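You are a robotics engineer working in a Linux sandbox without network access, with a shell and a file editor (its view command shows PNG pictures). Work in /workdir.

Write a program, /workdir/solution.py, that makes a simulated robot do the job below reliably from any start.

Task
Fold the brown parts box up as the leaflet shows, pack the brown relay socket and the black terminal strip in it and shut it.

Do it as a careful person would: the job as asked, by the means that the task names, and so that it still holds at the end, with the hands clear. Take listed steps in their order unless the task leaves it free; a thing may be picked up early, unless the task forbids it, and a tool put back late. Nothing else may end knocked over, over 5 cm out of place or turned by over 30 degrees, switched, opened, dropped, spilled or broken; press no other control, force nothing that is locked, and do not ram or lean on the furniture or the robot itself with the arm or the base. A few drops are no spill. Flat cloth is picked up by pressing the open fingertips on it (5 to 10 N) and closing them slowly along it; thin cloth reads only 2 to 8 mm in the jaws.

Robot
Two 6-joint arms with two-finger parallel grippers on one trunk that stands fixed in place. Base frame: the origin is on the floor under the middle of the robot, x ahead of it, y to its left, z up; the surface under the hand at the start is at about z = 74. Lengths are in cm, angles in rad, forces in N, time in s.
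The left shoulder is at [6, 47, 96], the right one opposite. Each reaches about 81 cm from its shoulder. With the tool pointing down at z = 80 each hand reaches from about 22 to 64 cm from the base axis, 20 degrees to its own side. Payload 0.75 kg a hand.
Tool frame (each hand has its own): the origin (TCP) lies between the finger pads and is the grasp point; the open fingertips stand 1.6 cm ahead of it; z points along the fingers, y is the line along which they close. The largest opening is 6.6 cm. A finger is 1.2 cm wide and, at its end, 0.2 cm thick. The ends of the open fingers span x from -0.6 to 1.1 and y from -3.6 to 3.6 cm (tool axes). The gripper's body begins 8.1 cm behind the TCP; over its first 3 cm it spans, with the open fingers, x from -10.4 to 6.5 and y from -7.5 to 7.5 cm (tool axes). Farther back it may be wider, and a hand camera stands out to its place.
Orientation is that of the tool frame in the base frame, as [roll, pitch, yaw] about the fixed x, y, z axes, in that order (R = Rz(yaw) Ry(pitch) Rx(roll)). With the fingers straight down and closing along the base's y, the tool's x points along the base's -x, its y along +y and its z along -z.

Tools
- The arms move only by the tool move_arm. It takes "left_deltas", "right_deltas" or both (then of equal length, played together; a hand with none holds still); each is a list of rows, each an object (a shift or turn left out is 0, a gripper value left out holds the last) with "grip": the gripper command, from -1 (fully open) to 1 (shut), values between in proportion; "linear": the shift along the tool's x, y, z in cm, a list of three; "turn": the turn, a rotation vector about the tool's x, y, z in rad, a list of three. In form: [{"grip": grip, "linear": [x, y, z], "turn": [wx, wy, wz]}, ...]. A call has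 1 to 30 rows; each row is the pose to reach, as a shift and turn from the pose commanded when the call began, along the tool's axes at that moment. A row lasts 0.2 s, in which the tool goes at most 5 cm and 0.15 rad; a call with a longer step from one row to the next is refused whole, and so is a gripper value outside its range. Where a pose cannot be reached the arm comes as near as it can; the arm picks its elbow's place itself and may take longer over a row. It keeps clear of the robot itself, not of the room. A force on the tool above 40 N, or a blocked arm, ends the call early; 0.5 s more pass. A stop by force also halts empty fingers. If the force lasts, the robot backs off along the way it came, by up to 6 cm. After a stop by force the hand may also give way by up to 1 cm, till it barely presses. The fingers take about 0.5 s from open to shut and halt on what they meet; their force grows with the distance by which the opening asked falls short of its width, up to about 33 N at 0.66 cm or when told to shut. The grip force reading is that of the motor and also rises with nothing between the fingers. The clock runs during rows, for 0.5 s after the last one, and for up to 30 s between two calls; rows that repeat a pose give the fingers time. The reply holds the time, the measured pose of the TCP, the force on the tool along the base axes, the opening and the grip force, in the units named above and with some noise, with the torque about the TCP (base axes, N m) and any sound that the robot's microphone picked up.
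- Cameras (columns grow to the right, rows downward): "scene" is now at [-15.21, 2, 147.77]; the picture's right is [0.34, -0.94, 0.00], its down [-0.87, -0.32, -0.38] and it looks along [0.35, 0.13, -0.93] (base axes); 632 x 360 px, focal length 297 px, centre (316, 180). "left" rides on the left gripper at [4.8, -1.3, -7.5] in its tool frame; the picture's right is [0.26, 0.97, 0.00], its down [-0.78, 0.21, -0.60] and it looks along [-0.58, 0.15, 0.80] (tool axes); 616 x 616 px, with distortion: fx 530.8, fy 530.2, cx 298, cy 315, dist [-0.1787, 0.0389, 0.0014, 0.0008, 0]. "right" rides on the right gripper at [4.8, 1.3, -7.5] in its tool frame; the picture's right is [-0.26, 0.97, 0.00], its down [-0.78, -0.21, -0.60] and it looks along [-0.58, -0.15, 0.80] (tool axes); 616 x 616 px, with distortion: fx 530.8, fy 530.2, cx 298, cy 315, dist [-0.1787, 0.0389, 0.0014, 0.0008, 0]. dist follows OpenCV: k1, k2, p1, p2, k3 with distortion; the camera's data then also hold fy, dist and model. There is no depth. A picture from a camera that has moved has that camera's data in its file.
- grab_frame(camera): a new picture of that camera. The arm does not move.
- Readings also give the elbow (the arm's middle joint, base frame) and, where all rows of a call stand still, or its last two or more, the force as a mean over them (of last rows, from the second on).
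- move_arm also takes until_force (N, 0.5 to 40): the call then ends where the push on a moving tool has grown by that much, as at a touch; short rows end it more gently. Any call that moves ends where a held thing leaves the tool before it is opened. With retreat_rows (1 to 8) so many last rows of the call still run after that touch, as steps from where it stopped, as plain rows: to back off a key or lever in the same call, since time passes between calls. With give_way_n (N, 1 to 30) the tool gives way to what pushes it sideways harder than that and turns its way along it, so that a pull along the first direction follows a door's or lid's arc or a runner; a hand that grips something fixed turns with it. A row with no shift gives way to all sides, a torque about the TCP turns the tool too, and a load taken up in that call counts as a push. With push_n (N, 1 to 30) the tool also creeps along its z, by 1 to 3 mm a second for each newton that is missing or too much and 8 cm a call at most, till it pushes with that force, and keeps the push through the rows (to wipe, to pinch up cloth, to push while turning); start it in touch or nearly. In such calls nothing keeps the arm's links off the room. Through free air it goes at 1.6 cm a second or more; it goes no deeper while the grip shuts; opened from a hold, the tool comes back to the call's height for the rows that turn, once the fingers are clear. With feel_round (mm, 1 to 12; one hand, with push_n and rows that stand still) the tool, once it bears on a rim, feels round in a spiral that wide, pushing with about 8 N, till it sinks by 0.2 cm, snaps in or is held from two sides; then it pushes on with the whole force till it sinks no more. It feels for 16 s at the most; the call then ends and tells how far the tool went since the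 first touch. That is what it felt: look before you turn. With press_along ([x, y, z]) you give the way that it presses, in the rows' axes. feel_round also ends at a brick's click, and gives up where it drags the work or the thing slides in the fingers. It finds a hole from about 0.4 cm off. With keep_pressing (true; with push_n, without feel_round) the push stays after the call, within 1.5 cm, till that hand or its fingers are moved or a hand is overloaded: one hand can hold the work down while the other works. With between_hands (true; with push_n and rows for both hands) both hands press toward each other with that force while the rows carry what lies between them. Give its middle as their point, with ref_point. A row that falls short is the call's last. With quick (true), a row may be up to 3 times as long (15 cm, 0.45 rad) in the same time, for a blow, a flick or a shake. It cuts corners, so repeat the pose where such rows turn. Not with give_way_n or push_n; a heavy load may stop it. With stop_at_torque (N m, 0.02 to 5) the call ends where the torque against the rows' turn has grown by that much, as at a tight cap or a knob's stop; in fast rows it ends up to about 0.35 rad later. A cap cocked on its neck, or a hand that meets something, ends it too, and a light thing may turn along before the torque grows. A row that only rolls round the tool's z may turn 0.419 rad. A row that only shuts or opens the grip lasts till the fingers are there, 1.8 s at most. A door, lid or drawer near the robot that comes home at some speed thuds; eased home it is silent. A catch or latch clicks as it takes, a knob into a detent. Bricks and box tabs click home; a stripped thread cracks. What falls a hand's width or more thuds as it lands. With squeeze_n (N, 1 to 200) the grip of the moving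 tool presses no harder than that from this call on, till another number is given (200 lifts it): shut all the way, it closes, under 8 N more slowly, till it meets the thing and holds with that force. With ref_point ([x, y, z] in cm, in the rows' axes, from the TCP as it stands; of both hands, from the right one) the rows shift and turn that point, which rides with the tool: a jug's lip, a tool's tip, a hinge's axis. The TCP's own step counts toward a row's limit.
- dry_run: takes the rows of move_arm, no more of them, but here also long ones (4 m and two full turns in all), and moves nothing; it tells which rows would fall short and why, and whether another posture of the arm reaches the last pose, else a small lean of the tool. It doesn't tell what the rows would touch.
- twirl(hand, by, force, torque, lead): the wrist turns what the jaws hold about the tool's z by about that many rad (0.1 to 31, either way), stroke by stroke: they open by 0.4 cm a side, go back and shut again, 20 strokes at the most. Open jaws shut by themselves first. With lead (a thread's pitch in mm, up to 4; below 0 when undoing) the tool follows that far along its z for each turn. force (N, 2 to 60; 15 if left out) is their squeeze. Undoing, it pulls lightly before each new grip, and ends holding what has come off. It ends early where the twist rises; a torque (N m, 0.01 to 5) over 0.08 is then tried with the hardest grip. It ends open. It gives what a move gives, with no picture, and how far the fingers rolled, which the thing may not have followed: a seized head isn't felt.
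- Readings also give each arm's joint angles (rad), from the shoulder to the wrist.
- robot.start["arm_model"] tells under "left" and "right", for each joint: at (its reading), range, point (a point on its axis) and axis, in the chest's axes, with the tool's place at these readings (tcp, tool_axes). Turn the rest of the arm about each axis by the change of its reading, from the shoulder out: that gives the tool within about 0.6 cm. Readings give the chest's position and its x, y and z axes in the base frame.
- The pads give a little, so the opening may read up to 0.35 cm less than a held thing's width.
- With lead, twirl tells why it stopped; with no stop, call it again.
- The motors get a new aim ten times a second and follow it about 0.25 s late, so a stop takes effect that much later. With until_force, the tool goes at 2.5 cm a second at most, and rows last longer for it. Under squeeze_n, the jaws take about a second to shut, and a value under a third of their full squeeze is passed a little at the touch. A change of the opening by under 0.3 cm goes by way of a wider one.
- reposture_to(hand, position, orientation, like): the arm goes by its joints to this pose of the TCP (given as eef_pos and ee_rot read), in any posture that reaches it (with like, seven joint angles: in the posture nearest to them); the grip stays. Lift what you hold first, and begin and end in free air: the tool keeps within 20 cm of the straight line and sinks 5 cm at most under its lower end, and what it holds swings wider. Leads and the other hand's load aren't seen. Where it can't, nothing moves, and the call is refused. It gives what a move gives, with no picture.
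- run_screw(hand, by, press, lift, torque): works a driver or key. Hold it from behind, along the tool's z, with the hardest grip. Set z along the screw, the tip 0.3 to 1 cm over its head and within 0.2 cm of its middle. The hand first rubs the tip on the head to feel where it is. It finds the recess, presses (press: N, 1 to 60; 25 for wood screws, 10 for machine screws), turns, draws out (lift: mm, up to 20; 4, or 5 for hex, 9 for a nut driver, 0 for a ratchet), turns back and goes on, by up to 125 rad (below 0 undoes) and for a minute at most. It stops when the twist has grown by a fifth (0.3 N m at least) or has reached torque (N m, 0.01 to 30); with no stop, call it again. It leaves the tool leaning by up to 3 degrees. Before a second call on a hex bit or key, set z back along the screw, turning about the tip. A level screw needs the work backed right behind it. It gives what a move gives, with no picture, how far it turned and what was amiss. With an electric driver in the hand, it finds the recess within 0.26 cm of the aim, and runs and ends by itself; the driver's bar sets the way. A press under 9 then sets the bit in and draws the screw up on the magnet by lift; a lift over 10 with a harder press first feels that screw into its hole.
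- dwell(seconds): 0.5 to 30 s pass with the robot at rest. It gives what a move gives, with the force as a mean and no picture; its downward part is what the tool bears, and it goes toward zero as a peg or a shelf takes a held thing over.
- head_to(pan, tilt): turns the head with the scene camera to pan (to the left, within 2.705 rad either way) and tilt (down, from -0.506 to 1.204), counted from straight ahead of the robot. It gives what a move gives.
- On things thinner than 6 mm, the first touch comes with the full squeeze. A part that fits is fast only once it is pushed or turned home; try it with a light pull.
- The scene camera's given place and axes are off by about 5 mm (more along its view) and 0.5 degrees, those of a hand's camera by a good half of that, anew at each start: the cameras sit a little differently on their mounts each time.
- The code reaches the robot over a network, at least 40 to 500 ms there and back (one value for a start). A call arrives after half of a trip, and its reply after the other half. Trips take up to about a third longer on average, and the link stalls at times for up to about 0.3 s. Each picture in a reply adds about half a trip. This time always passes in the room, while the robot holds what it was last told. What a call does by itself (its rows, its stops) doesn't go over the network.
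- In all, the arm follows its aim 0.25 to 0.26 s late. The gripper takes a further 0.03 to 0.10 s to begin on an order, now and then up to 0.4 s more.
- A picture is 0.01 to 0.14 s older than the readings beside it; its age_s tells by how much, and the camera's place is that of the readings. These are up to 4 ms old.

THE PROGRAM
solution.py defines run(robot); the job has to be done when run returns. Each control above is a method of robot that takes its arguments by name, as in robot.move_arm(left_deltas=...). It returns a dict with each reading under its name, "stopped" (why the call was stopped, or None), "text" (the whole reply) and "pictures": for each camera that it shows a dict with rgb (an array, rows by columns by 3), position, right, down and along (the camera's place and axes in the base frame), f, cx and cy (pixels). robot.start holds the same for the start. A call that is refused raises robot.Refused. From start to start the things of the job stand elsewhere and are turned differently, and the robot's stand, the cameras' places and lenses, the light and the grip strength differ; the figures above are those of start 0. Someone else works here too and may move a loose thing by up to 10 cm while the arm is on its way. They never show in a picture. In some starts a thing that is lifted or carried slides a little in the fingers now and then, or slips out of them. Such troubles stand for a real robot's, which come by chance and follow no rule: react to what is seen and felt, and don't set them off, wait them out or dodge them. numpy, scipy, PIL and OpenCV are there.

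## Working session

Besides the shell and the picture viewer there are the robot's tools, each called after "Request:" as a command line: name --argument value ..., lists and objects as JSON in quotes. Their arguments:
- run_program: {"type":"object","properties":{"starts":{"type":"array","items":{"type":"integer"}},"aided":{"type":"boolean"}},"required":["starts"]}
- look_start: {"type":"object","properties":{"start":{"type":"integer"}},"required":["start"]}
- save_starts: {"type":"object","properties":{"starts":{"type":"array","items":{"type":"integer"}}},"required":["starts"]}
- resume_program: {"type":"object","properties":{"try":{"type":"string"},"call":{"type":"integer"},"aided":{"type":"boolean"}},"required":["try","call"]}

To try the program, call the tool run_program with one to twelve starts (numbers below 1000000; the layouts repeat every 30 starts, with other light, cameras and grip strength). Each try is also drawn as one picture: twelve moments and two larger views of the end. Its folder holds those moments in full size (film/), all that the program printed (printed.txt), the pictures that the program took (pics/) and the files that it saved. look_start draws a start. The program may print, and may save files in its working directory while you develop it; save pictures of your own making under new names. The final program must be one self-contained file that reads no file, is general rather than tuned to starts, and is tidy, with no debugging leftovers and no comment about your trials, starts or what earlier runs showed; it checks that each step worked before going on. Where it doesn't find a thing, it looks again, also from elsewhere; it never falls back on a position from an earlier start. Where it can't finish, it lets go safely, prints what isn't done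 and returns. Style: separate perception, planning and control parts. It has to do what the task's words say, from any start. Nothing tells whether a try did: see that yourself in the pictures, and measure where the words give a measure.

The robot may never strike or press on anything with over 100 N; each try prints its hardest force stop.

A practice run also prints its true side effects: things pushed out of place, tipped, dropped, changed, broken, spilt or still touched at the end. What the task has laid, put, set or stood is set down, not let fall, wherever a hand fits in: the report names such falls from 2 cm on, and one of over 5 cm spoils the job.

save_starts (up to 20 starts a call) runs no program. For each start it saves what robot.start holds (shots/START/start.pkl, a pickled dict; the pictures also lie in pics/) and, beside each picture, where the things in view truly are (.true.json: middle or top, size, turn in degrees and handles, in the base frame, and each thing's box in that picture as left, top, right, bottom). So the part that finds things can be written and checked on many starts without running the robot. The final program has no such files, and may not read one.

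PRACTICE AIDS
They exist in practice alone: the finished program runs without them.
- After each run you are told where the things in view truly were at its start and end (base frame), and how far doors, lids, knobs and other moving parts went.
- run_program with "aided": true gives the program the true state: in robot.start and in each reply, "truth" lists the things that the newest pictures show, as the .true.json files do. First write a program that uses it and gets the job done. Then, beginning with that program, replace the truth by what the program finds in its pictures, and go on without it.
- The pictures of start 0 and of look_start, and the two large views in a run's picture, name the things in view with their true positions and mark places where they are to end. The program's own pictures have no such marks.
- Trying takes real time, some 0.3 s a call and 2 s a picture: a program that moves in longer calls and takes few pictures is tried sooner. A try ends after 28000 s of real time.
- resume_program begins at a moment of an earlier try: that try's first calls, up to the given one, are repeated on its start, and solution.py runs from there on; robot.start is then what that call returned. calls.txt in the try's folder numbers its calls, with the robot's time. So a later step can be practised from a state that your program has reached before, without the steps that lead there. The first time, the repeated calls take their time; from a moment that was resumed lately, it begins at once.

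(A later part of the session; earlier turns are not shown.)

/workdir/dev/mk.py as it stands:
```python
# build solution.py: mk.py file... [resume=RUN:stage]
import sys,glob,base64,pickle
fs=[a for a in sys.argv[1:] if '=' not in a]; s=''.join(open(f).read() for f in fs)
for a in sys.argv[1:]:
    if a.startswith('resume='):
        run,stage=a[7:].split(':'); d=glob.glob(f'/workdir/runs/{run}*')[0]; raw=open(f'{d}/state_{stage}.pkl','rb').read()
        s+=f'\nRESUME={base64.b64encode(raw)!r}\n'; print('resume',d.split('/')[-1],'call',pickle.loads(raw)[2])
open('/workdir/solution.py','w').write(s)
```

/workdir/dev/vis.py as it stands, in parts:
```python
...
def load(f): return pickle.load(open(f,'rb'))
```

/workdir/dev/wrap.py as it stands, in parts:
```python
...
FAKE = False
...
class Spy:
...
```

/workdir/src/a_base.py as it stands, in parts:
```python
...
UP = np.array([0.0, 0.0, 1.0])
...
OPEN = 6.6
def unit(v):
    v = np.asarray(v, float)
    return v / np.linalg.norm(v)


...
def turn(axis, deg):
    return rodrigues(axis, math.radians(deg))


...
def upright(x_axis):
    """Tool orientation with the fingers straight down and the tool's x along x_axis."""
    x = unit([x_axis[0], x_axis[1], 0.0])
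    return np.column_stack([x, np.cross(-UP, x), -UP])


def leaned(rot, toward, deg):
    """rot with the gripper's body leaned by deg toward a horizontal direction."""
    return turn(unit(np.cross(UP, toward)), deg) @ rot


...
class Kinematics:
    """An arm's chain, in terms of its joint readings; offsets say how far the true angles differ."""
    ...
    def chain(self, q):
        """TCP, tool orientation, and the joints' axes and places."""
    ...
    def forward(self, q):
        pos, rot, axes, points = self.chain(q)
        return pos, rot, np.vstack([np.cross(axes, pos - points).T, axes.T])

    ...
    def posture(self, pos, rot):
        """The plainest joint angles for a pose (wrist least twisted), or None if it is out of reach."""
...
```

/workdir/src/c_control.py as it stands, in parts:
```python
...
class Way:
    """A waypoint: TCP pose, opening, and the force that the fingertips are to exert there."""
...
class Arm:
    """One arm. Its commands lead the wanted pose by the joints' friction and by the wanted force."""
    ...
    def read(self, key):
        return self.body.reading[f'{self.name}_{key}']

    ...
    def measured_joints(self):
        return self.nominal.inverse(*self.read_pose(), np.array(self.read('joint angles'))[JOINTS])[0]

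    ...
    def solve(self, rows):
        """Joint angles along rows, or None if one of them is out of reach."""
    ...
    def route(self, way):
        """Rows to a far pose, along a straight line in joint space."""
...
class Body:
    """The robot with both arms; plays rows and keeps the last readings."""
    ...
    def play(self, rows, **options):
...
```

Request:
resume_program --try "022_start24" --call 128 --aided true

```text
start 24: the program ran to its end; ended at 292 s after 35 calls; force stops 0; side effects: lot box is still touched; picture: runs/025_start24/film.png
truly, at the start (base frame, cm): brown parts box middle [39.2, -4.7, 74.1], turned -178.0 degrees; brown relay socket middle [46.5, 21.1, 75.9], turned 173.0 degrees; brown parts box inside top [39.2, -4.9, 74.3], turned -178.0 degrees; black terminal strip middle [49.0, 31.2, 75.9], turned -112.0 degrees; brown parts box inner wall middle [38.6, 11.8, 74.1], turned to -0.0 degrees (shut 90.0, open 0.0); brown parts box wall top middle [38.7, 8.8, 74.1], turned to -0.0 degrees (shut 90.0, open 0.0); order board middle [47.7, 26.5, 74.5], turned 168.0 degrees; brown parts box front wall middle [38.9, 5.7, 74.1], turned to -0.0 degrees (shut 90.0, open 0.0); brown parts box right side middle [27.3, -5.1, 74.1], turned to -0.0 degrees (shut 90.0, open 0.0); brown parts box back wall middle [39.6, -15.1, 74.1], turned to -0.0 degrees (shut 90.0, open 0.0); brown parts box right front ear middle [27.0, 5.1, 74.1], turned to -0.0 degrees (shut 90.0, open 0.0); brown parts box right back ear middle [27.7, -15.4, 74.1], turned to 0.0 degrees (shut 90.0, open 0.0); brown parts box left front ear middle [50.8, 6.0, 74.1], turned to -0.0 degrees (shut 90.0, open 0.0); brown parts box left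 side middle [51.2, -4.3, 74.1], turned to -0.0 degrees (shut 90.0, open 0.0); brown parts box left back ear middle [51.5, -14.5, 74.1], turned to 0.0 degrees (shut 90.0, open 0.0); brown parts box lid middle [40.0, -25.0, 74.1], turned to 0.0 degrees (shut 90.0, open 0.0)
truly, at the end (base frame, cm): brown parts box middle [31.3, -10.8, 74.1], turned 179.0 degrees; brown relay socket middle [46.5, 21.1, 75.9], turned 173.0 degrees; brown parts box inside top [31.3, -10.9, 74.3], turned 179.0 degrees; brown parts box back wall middle [31.1, -21.2, 74.2], turned to 0.2 degrees (shut 90.0, open 0.0); brown parts box right back ear middle [24.5, -18.5, 77.3], turned to 80.1 degrees (shut 90.0, open 0.0); brown parts box right side middle [21.7, -10.6, 76.9], turned to 81.7 degrees (shut 90.0, open 0.0); brown parts box left side middle [40.7, -10.9, 76.9], turned to 83.7 degrees (shut 90.0, open 0.0); brown parts box right front ear middle [24.7, -2.9, 77.3], turned to 80.9 degrees (shut 90.0, open 0.0); brown parts box left front ear middle [37.9, -3.2, 77.2], turned to 83.7 degrees (shut 90.0, open 0.0); brown parts box front wall middle [31.4, -0.3, 74.2], turned to 0.3 degrees (shut 90.0, open 0.0); brown parts box inner wall middle [31.5, 4.9, 76.2], turned to 48.6 degrees (shut 90.0, open 0.0); brown parts box wall top middle [31.4, 2.8, 74.2], turned to -0.6 degrees (shut 90.0, open 0.0); brown parts box lid middle [31.0, -31.1, 74.2], turned to -0.2 degrees (shut 90.0, open 0.0); brown parts box right lid wing middle [20.2, -31.3, 74.2], turned to 0.0 degrees (shut 90.0, open 0.0); brown parts box left lid wing middle [41.8, -31.6, 74.2], turned to 0.1 degrees (shut 90.0, open 0.0); brown parts box lid flap middle [30.9, -40.5, 74.2], turned to 0.0 degrees (shut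 90.0, open 0.0)
truly, parts that move: brown parts box inner wall turns from 90 (shut) to 0 (open) degrees: -0 at the start, -0 to 48.6 on the way, 48.6 at the end; brown parts box wall top turns from 90 (shut) to 0 (open) degrees: -0 at the start, -0.6 to 0.3 on the way, -0.6 at the end; brown parts box front wall turns from 90 (shut) to 0 (open) degrees: -0 at the start, -0.1 to 0.6 on the way, 0.3 at the end; brown parts box right side turns from 90 (shut) to 0 (open) degrees: -0 at the start, -0 to 81.7 on the way, 81.7 at the end; brown parts box back wall turns from 90 (shut) to 0 (open) degrees: -0 at the start, -0 to 0.3 on the way, 0.2 at the end; brown parts box right front ear turns from 90 (shut) to 0 (open) degrees: -0 at the start, -0 to 81.4 on the way, 80.9 at the end; brown parts box right back ear turns from 90 (shut) to 0 (open) degrees: 0 at the start, 0 to 80.4 on the way, 80.1 at the end; brown parts box left front ear turns from 90 (shut) to 0 (open) degrees: -0 at the start, -0 to 84.2 on the way, 83.7 at the end
== f_raise call 128 t0
  half l e[-0.02  0.27 -0.77] r[0.9 0.3 0.3] F[-1.9, 5.0, 0.9] g0.0
#23 t261 half: (30.8,-20.5,92) in=12 sN=82 eNf=81 eNb=80 sF=84 eFf=84 eFb=89
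  up l e[ 0.02  0.24 -0.92] r[1.  0.1 0.1] F[-3.5, 8.0, 0.6] g0.0
#24 t264 up: (30.8,-20.5,92) in=12 sN=82 eNf=81 eNb=80 sF=84 eFf=84 eFb=89
#25 t270 raised: (30.8,-20.5,92) in=12 sN=82 eNf=81 eNb=80 sF=84 eFf=84 eFb=89
  drag r e[ 0.67 -0.24 -0.22] r[-0.5 -1.3  0.9] F[-1.5, -4.8, 20.1] g1.56
#26 t273 shift: (30.8,-10.4,91) in=12 sN=82 eNf=81 eNb=80 sF=84 eFf=84 eFb=89
== g_roll call 143 t273
  flat l e[ 0.03  0.2  -0.99] r[1.3 0.1 0.3] F[-2.1, 6.6, 0.7] g6.56
#27 t280 flat: (31.3,-10.8,89) in=49 sN=82 eNf=81 eNb=80 sF=84 eFf=84 eFb=89
  112 l e[-0.28  0.16 -1.08] r[ 1.5  0.3 -0.1] F[-4.0, 6.3, 0.7] g6.25
#28 t281 112: (31.3,-10.8,89) in=49 sN=82 eNf=81 eNb=80 sF=84 eFf=84 eFb=89
  125 l e[-0.19  0.06 -1.05] r[ 1.1  0.2 -0.2] F[-0.8, -0.4, 0.5] g5.64
#29 t283 125: (31.3,-10.8,89) in=49 sN=82 eNb=80 sF=84 eFf=84 eFb=89
  140 l e[-0.12  0.04 -0.68] r[ 0.6 -0.  -0.2] F[0.3, 0.5, 0.9] g4.61
#30 t284 140: (31.3,-10.8,89) in=49 sN=82 eNb=80 sF=84 eFf=84 eFb=89
  155 l e[-0.08 -0.02 -0.69] r[ 0.2 -0.2 -0.1] F[0.7, -1.3, 2.5] g3.43
#31 t286 155: (31.3,-10.8,89) in=49 sN=82 eNf=81 eNb=80 sF=84 eFf=84 eFb=89
  168 l e[-0.28  0.29 -1.05] r[ 1.   0.3 -0.1] F[-2.3, 3.9, 1.6] g2.25
#32 t286 168: (31.3,-10.8,89) in=49 sN=82 eNf=81 eNb=80 sF=84 eFf=84 eFb=89
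  180 l e[-0.12  0.16 -0.71] r[ 0.8 -0.  -0.1] F[-3.9, 7.5, 2.0] g0.87
#33 t288 180: (31.3,-10.8,89) in=49 sN=82 eNf=81 eNb=80 sF=84 eFf=84 eFb=89
  pinch l e[-0.15  0.13 -0.7 ] r[ 0.7  0.1 -0.1] F[-3.3, 7.1, 0.8] g0.0
#34 t289 pinch: (31.3,-10.8,89) in=49 sN=82 eNb=80 sF=84 eFf=84 eFb=89
#35 t292 done: (31.3,-10.8,89) in=49 sN=82 eNf=81 eNb=80 sF=84 eFf=84 eFb=89
#36 t292 done: (31.3,-10.8,89) in=49 sN=82 eNf=81 sF=84 eFf=84
== end call 163 t292
```

```bash
cd /workdir && cat > dev/x4.py <<'EOF'

def run(robot):
    spy = Spy(robot); body = Body(spy); L, R = body.left, body.right; rng = np.random.default_rng(1); log = []
    Arm.FRICTION_LOW = Arm.FRICTION_HIGH = np.zeros(6)
    def pose(arm):
        sgn = 1 if arm is L else -1
        while True:
            p = np.array([rng.uniform(27, 45), sgn * rng.uniform(14, 40), rng.uniform(86, 96)])
            if rng.random() < 0.5: p[0] = rng.uniform(40, 50); p[1] = sgn * rng.uniform(14, 20); p[2] = rng.uniform(92, 98)
            home = unit([6 - p[0], sgn * 47 - p[1], 0]); a = math.radians(rng.uniform(-70, 70))
            rot = leaned(upright(turn(UP, math.degrees(a)) @ home), turn(UP, rng.uniform(-60, 60)) @ home, rng.uniform(0, 40))
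            if arm.kin.posture(p, rot) is not None: return Way(p, rot, OPEN)
    def go(rows):
        prev = {a: (a.q if len(r) < 2 else a.solve(r)[-2]) for a, r in rows.items()}; m0 = {a: a.measured_joints() for a in rows}
        body.play(rows)
        for a in rows: log.append((a.name, a.q, prev[a], m0[a], a.measured_joints(), a.read('wrist_force')))
    for i in range(16):
        go({a: a.route(pose(a)) for a in (L, R)})
        for k in range(2):
            dq = rng.choice([-1, 1], 6) * 0.045
            rows = {a: [Way(*a.kin.forward(a.q + t * dq)[:2], OPEN) for t in (0.33, 0.67, 1)] for a in (L, R)}
            try: go(rows)
            except Trouble as e: print(e)
    if not FAKE: pickle.dump((log, robot.start['arm_model']), open('log.pkl', 'wb'))
EOF
python3 dev/mk.py src/a_base.py src/c_control.py dev/wrap.py dev/x4.py; for n in 24 27 9; do FOOT=56 TOL=2 python3 dev/dry.py $n | tail -8; done
```

```text
dry ok t 81.8 calls 48

dry ok t 82.5 calls 48

dry ok t 82.2 calls 48
```

Request:
run_program --starts '[24,27,9]' --aided true

```text
start 24: the program ran to its end; ended at 83 s after 48 calls; force stops 0; side effects: none; picture: runs/026_start24/film.png
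truly, at the start (base frame, cm): brown parts box middle [39.2, -4.7, 74.1], turned -178.0 degrees; brown relay socket middle [46.5, 21.1, 75.9], turned 173.0 degrees; brown parts box inside top [39.2, -4.9, 74.3], turned -178.0 degrees; black terminal strip middle [49.0, 31.2, 75.9], turned -112.0 degrees; brown parts box inner wall middle [38.6, 11.8, 74.1], turned to -0.0 degrees (shut 90.0, open 0.0); brown parts box wall top middle [38.7, 8.8, 74.1], turned to -0.0 degrees (shut 90.0, open 0.0); order board middle [47.7, 26.5, 74.5], turned 168.0 degrees; brown parts box front wall middle [38.9, 5.7, 74.1], turned to -0.0 degrees (shut 90.0, open 0.0); brown parts box right side middle [27.3, -5.1, 74.1], turned to -0.0 degrees (shut 90.0, open 0.0); brown parts box back wall middle [39.6, -15.1, 74.1], turned to -0.0 degrees (shut 90.0, open 0.0); brown parts box right front ear middle [27.0, 5.1, 74.1], turned to -0.0 degrees (shut 90.0, open 0.0); brown parts box right back ear middle [27.7, -15.4, 74.1], turned to 0.0 degrees (shut 90.0, open 0.0); brown parts box left front ear middle [50.8, 6.0, 74.1], turned to -0.0 degrees (shut 90.0, open 0.0); brown parts box left side middle [51.2, -4.3, 74.1], turned to -0.0 degrees (shut 90.0, open 0.0); brown parts box left back ear middle [51.5, -14.5, 74.1], turned to 0.0 degrees (shut 90.0, open 0.0); brown parts box lid middle [40.0, -25.0, 74.1], turned to 0.0 degrees (shut 90.0, open 0.0)
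truly, at the end (base frame, cm): brown parts box middle [39.2, -4.7, 74.1], turned -178.0 degrees; brown relay socket middle [46.5, 21.1, 75.9], turned 173.0 degrees; brown parts box inside top [39.2, -4.9, 74.3], turned -178.0 degrees; black terminal strip middle [49.0, 31.2, 75.9], turned -112.0 degrees; brown parts box lid middle [40.0, -25.0, 74.1], turned to 0.0 degrees (shut 90.0, open 0.0); brown parts box left lid wing middle [50.8, -25.0, 74.1], turned to 0.0 degrees (shut 90.0, open 0.0); brown parts box back wall middle [39.6, -15.1, 74.1], turned to -0.0 degrees (shut 90.0, open 0.0); brown parts box left back ear middle [51.5, -14.5, 74.1], turned to 0.0 degrees (shut 90.0, open 0.0); brown parts box lid flap middle [40.3, -34.5, 74.1], turned to 0.0 degrees (shut 90.0, open 0.0); order board middle [47.7, 26.5, 74.5], turned 168.0 degrees; brown parts box right lid wing middle [29.2, -25.8, 74.1], turned to 0.0 degrees (shut 90.0, open 0.0); brown parts box left side middle [51.2, -4.3, 74.1], turned to -0.0 degrees (shut 90.0, open 0.0); brown parts box right back ear middle [27.7, -15.4, 74.1], turned to 0.0 degrees (shut 90.0, open 0.0); brown parts box left front ear middle [50.8, 6.0, 74.1], turned to -0.0 degrees (shut 90.0, open 0.0); brown parts box inner wall middle [38.6, 11.8, 74.1], turned to -0.0 degrees (shut 90.0, open 0.0); brown parts box wall top middle [38.7, 8.8, 74.1], turned to -0.0 degrees (shut 90.0, open 0.0)
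truly, parts that move: brown parts box inner wall turns from 90 (shut) to 0 (open) degrees: -0 at the start, -0 to -0 on the way, -0 at the end; brown parts box wall top turns from 90 (shut) to 0 (open) degrees: -0 at the start, -0 to -0 on the way, -0 at the end; brown parts box front wall turns from 90 (shut) to 0 (open) degrees: -0 at the start, -0 to -0 on the way, -0 at the end; brown parts box right side turns from 90 (shut) to 0 (open) degrees: -0 at the start, -0 to -0 on the way, -0 at the end; brown parts box back wall turns from 90 (shut) to 0 (open) degrees: -0 at the start, -0 to -0 on the way, -0 at the end; brown parts box right front ear turns from 90 (shut) to 0 (open) degrees: -0 at the start, -0 to -0 on the way, -0 at the end; brown parts box right back ear turns from 90 (shut) to 0 (open) degrees: 0 at the start, 0 to 0 on the way, 0 at the end; brown parts box left front ear turns from 90 (shut) to 0 (open) degrees: -0 at the start, -0 to -0 on the way, -0 at the end

start 27: the program ran to its end; ended at 84 s after 48 calls; force stops 0; side effects: none; picture: runs/026_start27/film.png
truly, at the start (base frame, cm): brown parts box middle [38.6, -10.6, 74.1], turned -180.0 degrees; brown relay socket middle [45.4, 19.1, 75.9], turned 100.0 degrees; brown parts box inside top [38.6, -10.8, 74.3], turned -180.0 degrees; black terminal strip middle [55.9, 19.8, 75.9], turned 175.0 degrees; brown parts box right side middle [26.6, -10.7, 74.1], turned to -0.0 degrees (shut 90.0, open 0.0); brown parts box front wall middle [38.5, -0.2, 74.1], turned to -0.0 degrees (shut 90.0, open 0.0); brown parts box back wall middle [38.6, -21.0, 74.1], turned to -0.0 degrees (shut 90.0, open 0.0); brown parts box right front ear middle [26.6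, -0.5, 74.1], turned to -0.0 degrees (shut 90.0, open 0.0); brown parts box right back ear middle [26.7, -21.0, 74.1], turned to 0.0 degrees (shut 90.0, open 0.0); brown parts box wall top middle [38.5, 2.9, 74.1], turned to -0.0 degrees (shut 90.0, open 0.0); brown parts box left side middle [50.5, -10.5, 74.1], turned to -0.0 degrees (shut 90.0, open 0.0); brown parts box inner wall middle [38.4, 5.9, 74.1], turned to -0.0 degrees (shut 90.0, open 0.0); brown parts box left front ear middle [50.4, -0.3, 74.1], turned to -0.0 degrees (shut 90.0, open 0.0); brown parts box left back ear middle [50.5, -20.8, 74.1], turned to 0.0 degrees (shut 90.0, open 0.0); brown parts box lid middle [38.7, -30.9, 74.1], turned to 0.0 degrees (shut 90.0, open 0.0); brown parts box right lid wing middle [27.9, -31.4, 74.1], turned to 0.0 degrees (shut 90.0, open 0.0)
truly, at the end (base frame, cm): brown parts box middle [38.6, -10.6, 74.1], turned -180.0 degrees; brown relay socket middle [45.4, 19.1, 75.9], turned 100.0 degrees; brown parts box inside top [38.6, -10.8, 74.3], turned -180.0 degrees; black terminal strip middle [55.9, 19.8, 75.9], turned 175.0 degrees; brown parts box back wall middle [38.6, -21.0, 74.1], turned to -0.0 degrees (shut 90.0, open 0.0); brown parts box left back ear middle [50.5, -20.8, 74.1], turned to 0.0 degrees (shut 90.0, open 0.0); brown parts box left lid wing middle [49.5, -31.2, 74.1], turned to 0.0 degrees (shut 90.0, open 0.0); brown parts box lid middle [38.7, -30.9, 74.1], turned to 0.0 degrees (shut 90.0, open 0.0); brown parts box left side middle [50.5, -10.5, 74.1], turned to -0.0 degrees (shut 90.0, open 0.0); order board middle [50.9, 19.6, 74.5], turned 95.0 degrees; brown parts box right back ear middle [26.7, -21.0, 74.1], turned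 to 0.0 degrees (shut 90.0, open 0.0); brown parts box right lid wing middle [27.9, -31.4, 74.1], turned to 0.0 degrees (shut 90.0, open 0.0); brown parts box lid flap middle [38.8, -40.4, 74.1], turned to 0.0 degrees (shut 90.0, open 0.0); brown parts box right side middle [26.6, -10.7, 74.1], turned to -0.0 degrees (shut 90.0, open 0.0); brown parts box left front ear middle [50.4, -0.3, 74.1], turned to -0.0 degrees (shut 90.0, open 0.0); brown parts box front wall middle [38.5, -0.2, 74.1], turned to -0.0 degrees (shut 90.0, open 0.0)
truly, parts that move: brown parts box right side turns from 90 (shut) to 0 (open) degrees: -0 at the start, -0 to -0 on the way, -0 at the end; brown parts box front wall turns from 90 (shut) to 0 (open) degrees: -0 at the start, -0 to -0 on the way, -0 at the end; brown parts box back wall turns from 90 (shut) to 0 (open) degrees: -0 at the start, -0 to -0 on the way, -0 at the end; brown parts box right front ear turns from 90 (shut) to 0 (open) degrees: -0 at the start, -0 to -0 on the way, -0 at the end; brown parts box right back ear turns from 90 (shut) to 0 (open) degrees: 0 at the start, 0 to 0 on the way, 0 at the end; brown parts box wall top turns from 90 (shut) to 0 (open) degrees: -0 at the start, -0 to -0 on the way, -0 at the end; brown parts box left side turns from 90 (shut) to 0 (open) degrees: -0 at the start, -0 to -0 on the way, -0 at the end; brown parts box inner wall turns from 90 (shut) to 0 (open) degrees: -0 at the start, -0 to -0 on the way, -0 at the end

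start 9: the program ran to its end; ended at 91 s after 48 calls; force stops 0; side effects: none; picture: runs/026_start9/film.png
truly, at the start (base frame, cm): brown parts box middle [39.1, -10.1, 74.1], turned -178.0 degrees; brown relay socket middle [35.8, 28.0, 75.9], turned 42.0 degrees; brown parts box inside top [39.2, -10.2, 74.3], turned -178.0 degrees; black terminal strip middle [41.9, 19.5, 75.9], turned 117.0 degrees; brown parts box right side middle [27.2, -10.5, 74.1], turned to -0.0 degrees (shut 90.0, open 0.0); order board middle [39.2, 23.6, 74.5], turned 37.0 degrees; brown parts box inner wall middle [38.5, 6.5, 74.1], turned to -0.0 degrees (shut 90.0, open 0.0); brown parts box right front ear middle [26.9, -0.3, 74.1], turned to -0.0 degrees (shut 90.0, open 0.0); brown parts box wall top middle [38.6, 3.4, 74.1], turned to -0.0 degrees (shut 90.0, open 0.0); brown parts box right back ear middle [27.6, -20.8, 74.1], turned to 0.0 degrees (shut 90.0, open 0.0); brown parts box front wall middle [38.7, 0.4, 74.1], turned to -0.0 degrees (shut 90.0, open 0.0); brown parts box back wall middle [39.5, -20.5, 74.1], turned to -0.0 degrees (shut 90.0, open 0.0); brown parts box left front ear middle [50.6, 0.6, 74.1], turned to -0.0 degrees (shut 90.0, open 0.0); brown parts box left side middle [51.1, -9.6, 74.1], turned to -0.0 degrees (shut 90.0, open 0.0); brown parts box right lid wing middle [29.1, -31.1, 74.1], turned to 0.0 degrees (shut 90.0, open 0.0); brown parts box lid middle [39.9, -30.4, 74.1], turned to 0.0 degrees (shut 90.0, open 0.0)
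truly, at the end (base frame, cm): brown parts box middle [39.1, -10.1, 74.1], turned -178.0 degrees; brown relay socket middle [35.8, 28.0, 75.9], turned 42.0 degrees; brown parts box inside top [39.2, -10.2, 74.3], turned -178.0 degrees; black terminal strip middle [41.9, 19.5, 75.9], turned 117.0 degrees; brown parts box back wall middle [39.5, -20.5, 74.1], turned to -0.0 degrees (shut 90.0, open 0.0); brown parts box left back ear middle [51.4, -19.9, 74.1], turned to 0.0 degrees (shut 90.0, open 0.0); brown parts box lid middle [39.9, -30.4, 74.1], turned to 0.0 degrees (shut 90.0, open 0.0); brown parts box left lid wing middle [50.7, -30.3, 74.1], turned to 0.0 degrees (shut 90.0, open 0.0); brown parts box left side middle [51.1, -9.6, 74.1], turned to -0.0 degrees (shut 90.0, open 0.0); box leaflet middle [65.9, -13.6, 87.3], turned -83.0 degrees; brown parts box right back ear middle [27.6, -20.8, 74.1], turned to 0.0 degrees (shut 90.0, open 0.0); brown parts box right lid wing middle [29.1, -31.1, 74.1], turned to 0.0 degrees (shut 90.0, open 0.0); order board middle [39.2, 23.6, 74.5], turned 37.0 degrees; brown parts box lid flap middle [40.3, -39.8, 74.1], turned to 0.0 degrees (shut 90.0, open 0.0); brown parts box right side middle [27.2, -10.5, 74.1], turned to -0.0 degrees (shut 90.0, open 0.0); brown parts box front wall middle [38.7, 0.4, 74.1], turned to -0.0 degrees (shut 90.0, open 0.0)
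truly, parts that move: brown parts box right side turns from 90 (shut) to 0 (open) degrees: -0 at the start, -0 to -0 on the way, -0 at the end; brown parts box inner wall turns from 90 (shut) to 0 (open) degrees: -0 at the start, -0 to -0 on the way, -0 at the end; brown parts box right front ear turns from 90 (shut) to 0 (open) degrees: -0 at the start, -0 to -0 on the way, -0 at the end; brown parts box wall top turns from 90 (shut) to 0 (open) degrees: -0 at the start, -0 to -0 on the way, -0 at the end; brown parts box right back ear turns from 90 (shut) to 0 (open) degrees: 0 at the start, 0 to 0 on the way, 0 at the end; brown parts box front wall turns from 90 (shut) to 0 (open) degrees: -0 at the start, -0 to -0 on the way, -0 at the end; brown parts box back wall turns from 90 (shut) to 0 (open) degrees: -0 at the start, -0 to -0 on the way, -0 at the end; brown parts box left front ear turns from 90 (shut) to 0 (open) degrees: -0 at the start, -0 to -0 on the way, -0 at the end
```

```bash
cd /workdir && cat > dev/fr1.py <<'EOF'
import sys,glob,pickle
exec(open('/workdir/src/a_base.py').read()); np.set_printoptions(precision=1,suppress=True,linewidth=200)
W,H=260,150; img=np.full((6*H,6*W,3),255,np.uint8); r=0
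for d in sorted(glob.glob('runs/026_*')):
    log,model=pickle.load(open(d+'/log.pkl','rb'))
    for h in('left','right'):
        K=Kinematics(model[h]); L=[l for l in log if l[0]==h]; E=np.array([l[4]-l[1] for l in L])*1e3; D=np.array([l[1]-l[2] for l in L]); M=np.array([l[4]-l[3] for l in L])
        T=[]
        for l in L:
            p,R,ax,pt=K.chain(l[4]); ms=[((pt[1]+pt[2])/2,.8,1),((pt[2]+pt[4])/2,.9,2),((pt[4]*.6+p*.4),.9,5)]
            T.append([sum(m*9.8*np.cross((x-pt[j])/100,-UP)@ax[j] for x,m,k in ms if k>=j) for j in range(6)])
        T=np.array(T); out=[]
        for j in range(6):
            ok=(np.abs(M[:,j])>0.01)&(np.sign(M[:,j])==np.sign(D[:,j])); s=np.sign(D[ok,j]); A=np.c_[T[ok,j],-s,-s*np.abs(T[ok,j])]
            x=np.linalg.lstsq(np.vstack([A,np.diag([.1,.01,.3])]),np.r_[E[ok,j],0,0,0],rcond=None)[0]; out.append(f'{x} ±{(A@x-E[ok,j]).std():.1f}')
            for t,e,sg in zip(T[ok,j],E[ok,j],s): cv2.circle(img,(int(j*W+W/2+t/[1,12,8,2,2,1][j]*W/2),int(r*H+H/2-e*2.2)),2,(0,0,255) if sg>0 else (255,0,0),-1)
            cv2.line(img,(j*W,r*H+H//2),(j*W+W-9,r*H+H//2),(0,0,0)); cv2.line(img,(j*W+W//2,r*H+9),(j*W+W//2,r*H+H-9),(0,0,0))
        print(d[-7:],h[0],' '.join(out)); r+=1
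cv2.imwrite('tmp/s.png',img)
EOF
python3 dev/fr1.py
```

```text
start24 l [0.  4.4 0. ] ±2.8 [ 0.8 -0.   1.5] ±3.7 [-0.   6.8  0.3] ±5.0 [-10.2   2.9  -2.7] ±10.6 [10.9  3.1 -2.5] ±4.8 [0.1 3.4 0. ] ±10.5
start24 r [0.  3.1 0. ] ±3.0 [-0.1  4.6  1. ] ±4.9 [ 1.6  9.5 -0.2] ±4.2 [-17.6   0.1  17.7] ±8.7 [-9.5  2.4  2.8] ±6.4 [ 0.4  3.  -0. ] ±10.1
start27 l [0. 5. 0.] ±3.1 [0.9 2.4 1.4] ±3.5 [0.7 9.3 0.3] ±5.6 [-17.4   7.1 -18.5] ±11.1 [ 7.4  4.5 -3.9] ±5.0 [ 4.5  3.  -0.1] ±10.5
start27 r [0.  5.4 0. ] ±4.1 [0.3 3.5 1.1] ±4.8 [ 0.7 17.  -2.3] ±6.3 [ 4.4  0.4 17.1] ±7.4 [ 4.5  0.6 10.9] ±5.8 [-1.2  2.2 -0.1] ±9.0
_start9 l [0.  4.7 0. ] ±2.8 [0.9 4.4 1. ] ±3.1 [ 0.1 16.4 -2. ] ±4.2 [-9.   4.5 -8.3] ±10.6 [5.8 1.9 4.6] ±4.7 [-1.6  2.5  0.2] ±15.3
_start9 r [0. 3. 0.] ±3.5 [0.3 5.1 0.8] ±4.1 [ 1.3 14.1 -1.5] ±4.2 [-13.    2.1  11.1] ±5.9 [-5.5  0.8 11.8] ±5.9 [-0.4  4.3 -0.1] ±7.7
```

View /workdir/tmp/s.png

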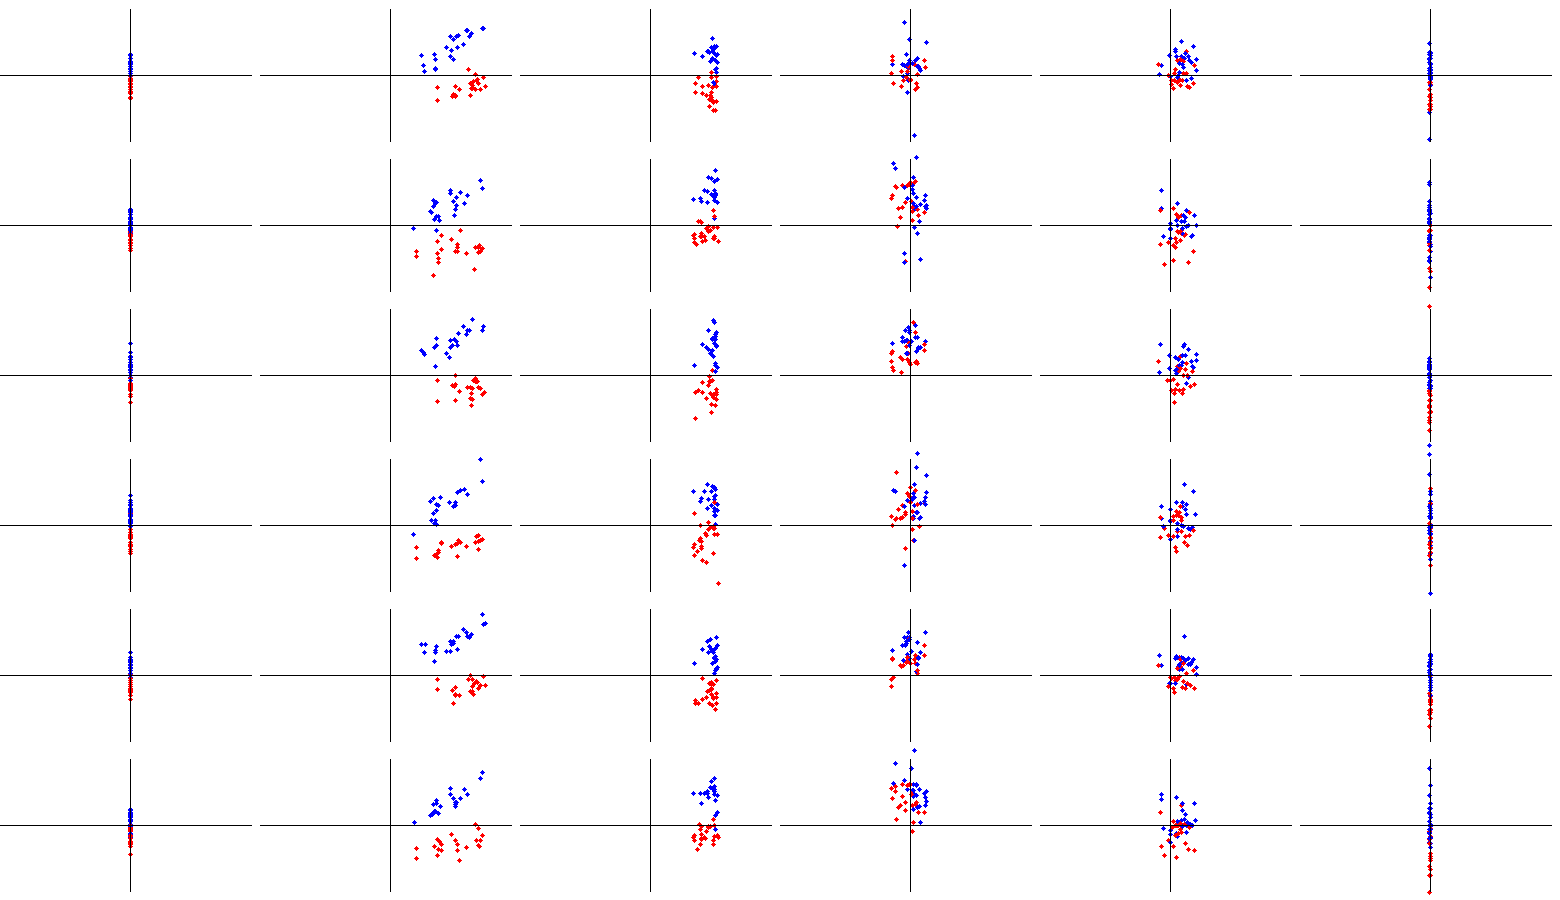

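```bash
cd /workdir && cat > dev/fr1.py <<'EOF'
import sys,glob,pickle
exec(open('/workdir/src/a_base.py').read()); np.set_printoptions(precision=1,suppress=True,linewidth=200)
W,H=260,150; img=np.full((6*H,6*W,3),255,np.uint8); r=0
for d in sorted(glob.glob('runs/026_*')):
    log,model=pickle.load(open(d+'/log.pkl','rb')); st=pickle.load(open(f"shots/{d.split('start')[1]}/start.pkl",'rb'))
    for h in('left','right'):
        K=Kinematics(model[h]); L=[l for l in log if l[0]==h]; E=np.array([l[4]-l[1] for l in L])*1e3; D=np.array([l[1]-l[2] for l in L]); M=np.array([l[4]-l[3] for l in L])
        T=[];G=[]; p0=np.array(st[h+'_eef_pos'])
        for l in L:
            p,R,ax,pt=K.chain(l[4]); ms=[((pt[1]+pt[2])/2,.8,1),((pt[2]+pt[4])/2,.9,2),((pt[4]*.6+p*.4),.9,5)]
            T.append([sum(m*9.8*np.cross((x-pt[j])/100,-UP)@ax[j] for x,m,k in ms if k>=j) for j in range(6)])
            B=np.eye(6); B[:3,3:]=np.cross(np.eye(3),p-p0).T; G.append(np.linalg.solve(K.forward(l[4])[2],B)*1e3)
        T=np.array(T); G=np.array(G); out=[]; OK=(np.abs(M)>0.01)&(np.sign(M)==np.sign(D))&(np.abs(np.array([l[4][4] for l in L]))>0.3)[:,None]; S=np.sign(D)
        A=[];y=[]
        for j in range(6):
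            for i in np.flatnonzero(OK[:,j]):
                a=np.zeros(24); a[:6]=G[i,j]; a[6+3*j:9+3*j]=T[i,j],-S[i,j],-S[i,j]*abs(T[i,j]); A.append(a); y.append(E[i,j])
        x=np.linalg.lstsq(np.vstack([A,np.diag([0]*6+[.5,.01,1]*6)]),np.r_[y,np.zeros(24)],rcond=None)[0]; E=E-G@x[:6]
        for j in range(6):
            ok=OK[:,j]; s=S[ok,j]; A=np.c_[T[ok,j],-s,-s*np.abs(T[ok,j])]; c=x[6+3*j:9+3*j]; out.append(f'{c} ±{(A@c-E[ok,j]).std():.1f}')
            for t,e,sg in zip(T[ok,j],E[ok,j],s): cv2.circle(img,(int(j*W+W/2+t/[1,12,8,2,2,1][j]*W/2),int(r*H+H/2-e*2.2)),2,(0,0,255) if sg>0 else (255,0,0),-1)
            cv2.line(img,(j*W,r*H+H//2),(j*W+W-9,r*H+H//2),(0,0,0)); cv2.line(img,(j*W+W//2,r*H+9),(j*W+W//2,r*H+H-9),(0,0,0))
        print(d[-7:],h[0],'mm',x[:3]*10,'mrad',x[3:6]*1e3,st[h+'_ee_rot'],'\n  ',' '.join(out)); r+=1
cv2.imwrite('tmp/s.png',img)
EOF
python3 dev/fr1.py
```

```text
start24 l mm [ 1.  -0.8  7.7] mrad [-13.5 -16.2  -0.2] [3.128, -0.016, 3.138] 
   [-0.   4.7 -0. ] ±2.7 [2.9 5.  0.9] ±3.0 [1.8 8.3 0.1] ±4.9 [10.4  2.4  0.8] ±3.7 [ 6.6  3.  -0.2] ±4.4 [-0.   5.9  0. ] ±4.7
start24 r mm [-0.1 -0.2  8.9] mrad [ 18.5 -11.4   0.5] [-3.123, -0.012, -3.135] 
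   [-0.   3.8  0. ] ±2.7 [2.2 3.9 1.2] ±3.6 [1.9 7.4 0.3] ±4.3 [8.5 2.  3.5] ±5.1 [12.1  2.4 -0.2] ±4.2 [0.  5.7 0. ] ±5.9
start27 l mm [-0.5  0.4  6.8] mrad [-17.   -8.6  -1.1] [3.122, -0.012, 3.14] 
   [0.  4.8 0. ] ±2.3 [2.5 3.4 1.3] ±3.4 [1.8 8.4 0.6] ±5.6 [13.   2.9  1.8] ±3.4 [ 8.7  4.  -1. ] ±4.3 [-0.   6.7 -0. ] ±4.1
start27 r mm [1.8 1.5 9.6] mrad [ 17.9 -12.7  -1.5] [-3.124, -0.014, -3.136] 
   [-0.   5.3  0. ] ±3.9 [1.8 3.3 1.2] ±3.4 [ 4.3 12.2 -0.9] ±5.3 [8.3 2.  2.3] ±5.4 [0.9 1.9 3.9] ±4.8 [-0.   3.2 -0. ] ±7.8
_start9 l mm [-0.1 -0.2  7.7] mrad [-16.9 -13.5  -1.9] [3.124, -0.016, 3.14] 
   [ 0.   4.9 -0. ] ±2.1 [2.7 5.  1. ] ±2.4 [ 2.  13.1 -1. ] ±3.8 [14.3  3.   3.5] ±3.5 [7.7 2.1 1.4] ±3.4 [ 0.   7.3 -0. ] ±4.1
_start9 r mm [-0.  -0.4 10.2] mrad [ 21.8 -13.9   0. ] [-3.121, -0.012, -3.133] 
   [ 0.   3.3 -0. ] ±2.6 [2.7 3.5 1.2] ±2.6 [ 3.1 10.1 -0.4] ±3.7 [8.6 3.  1.5] ±3.0 [7.  1.8 3.1] ±3.5 [-0.   6.4  0. ] ±4.4
```

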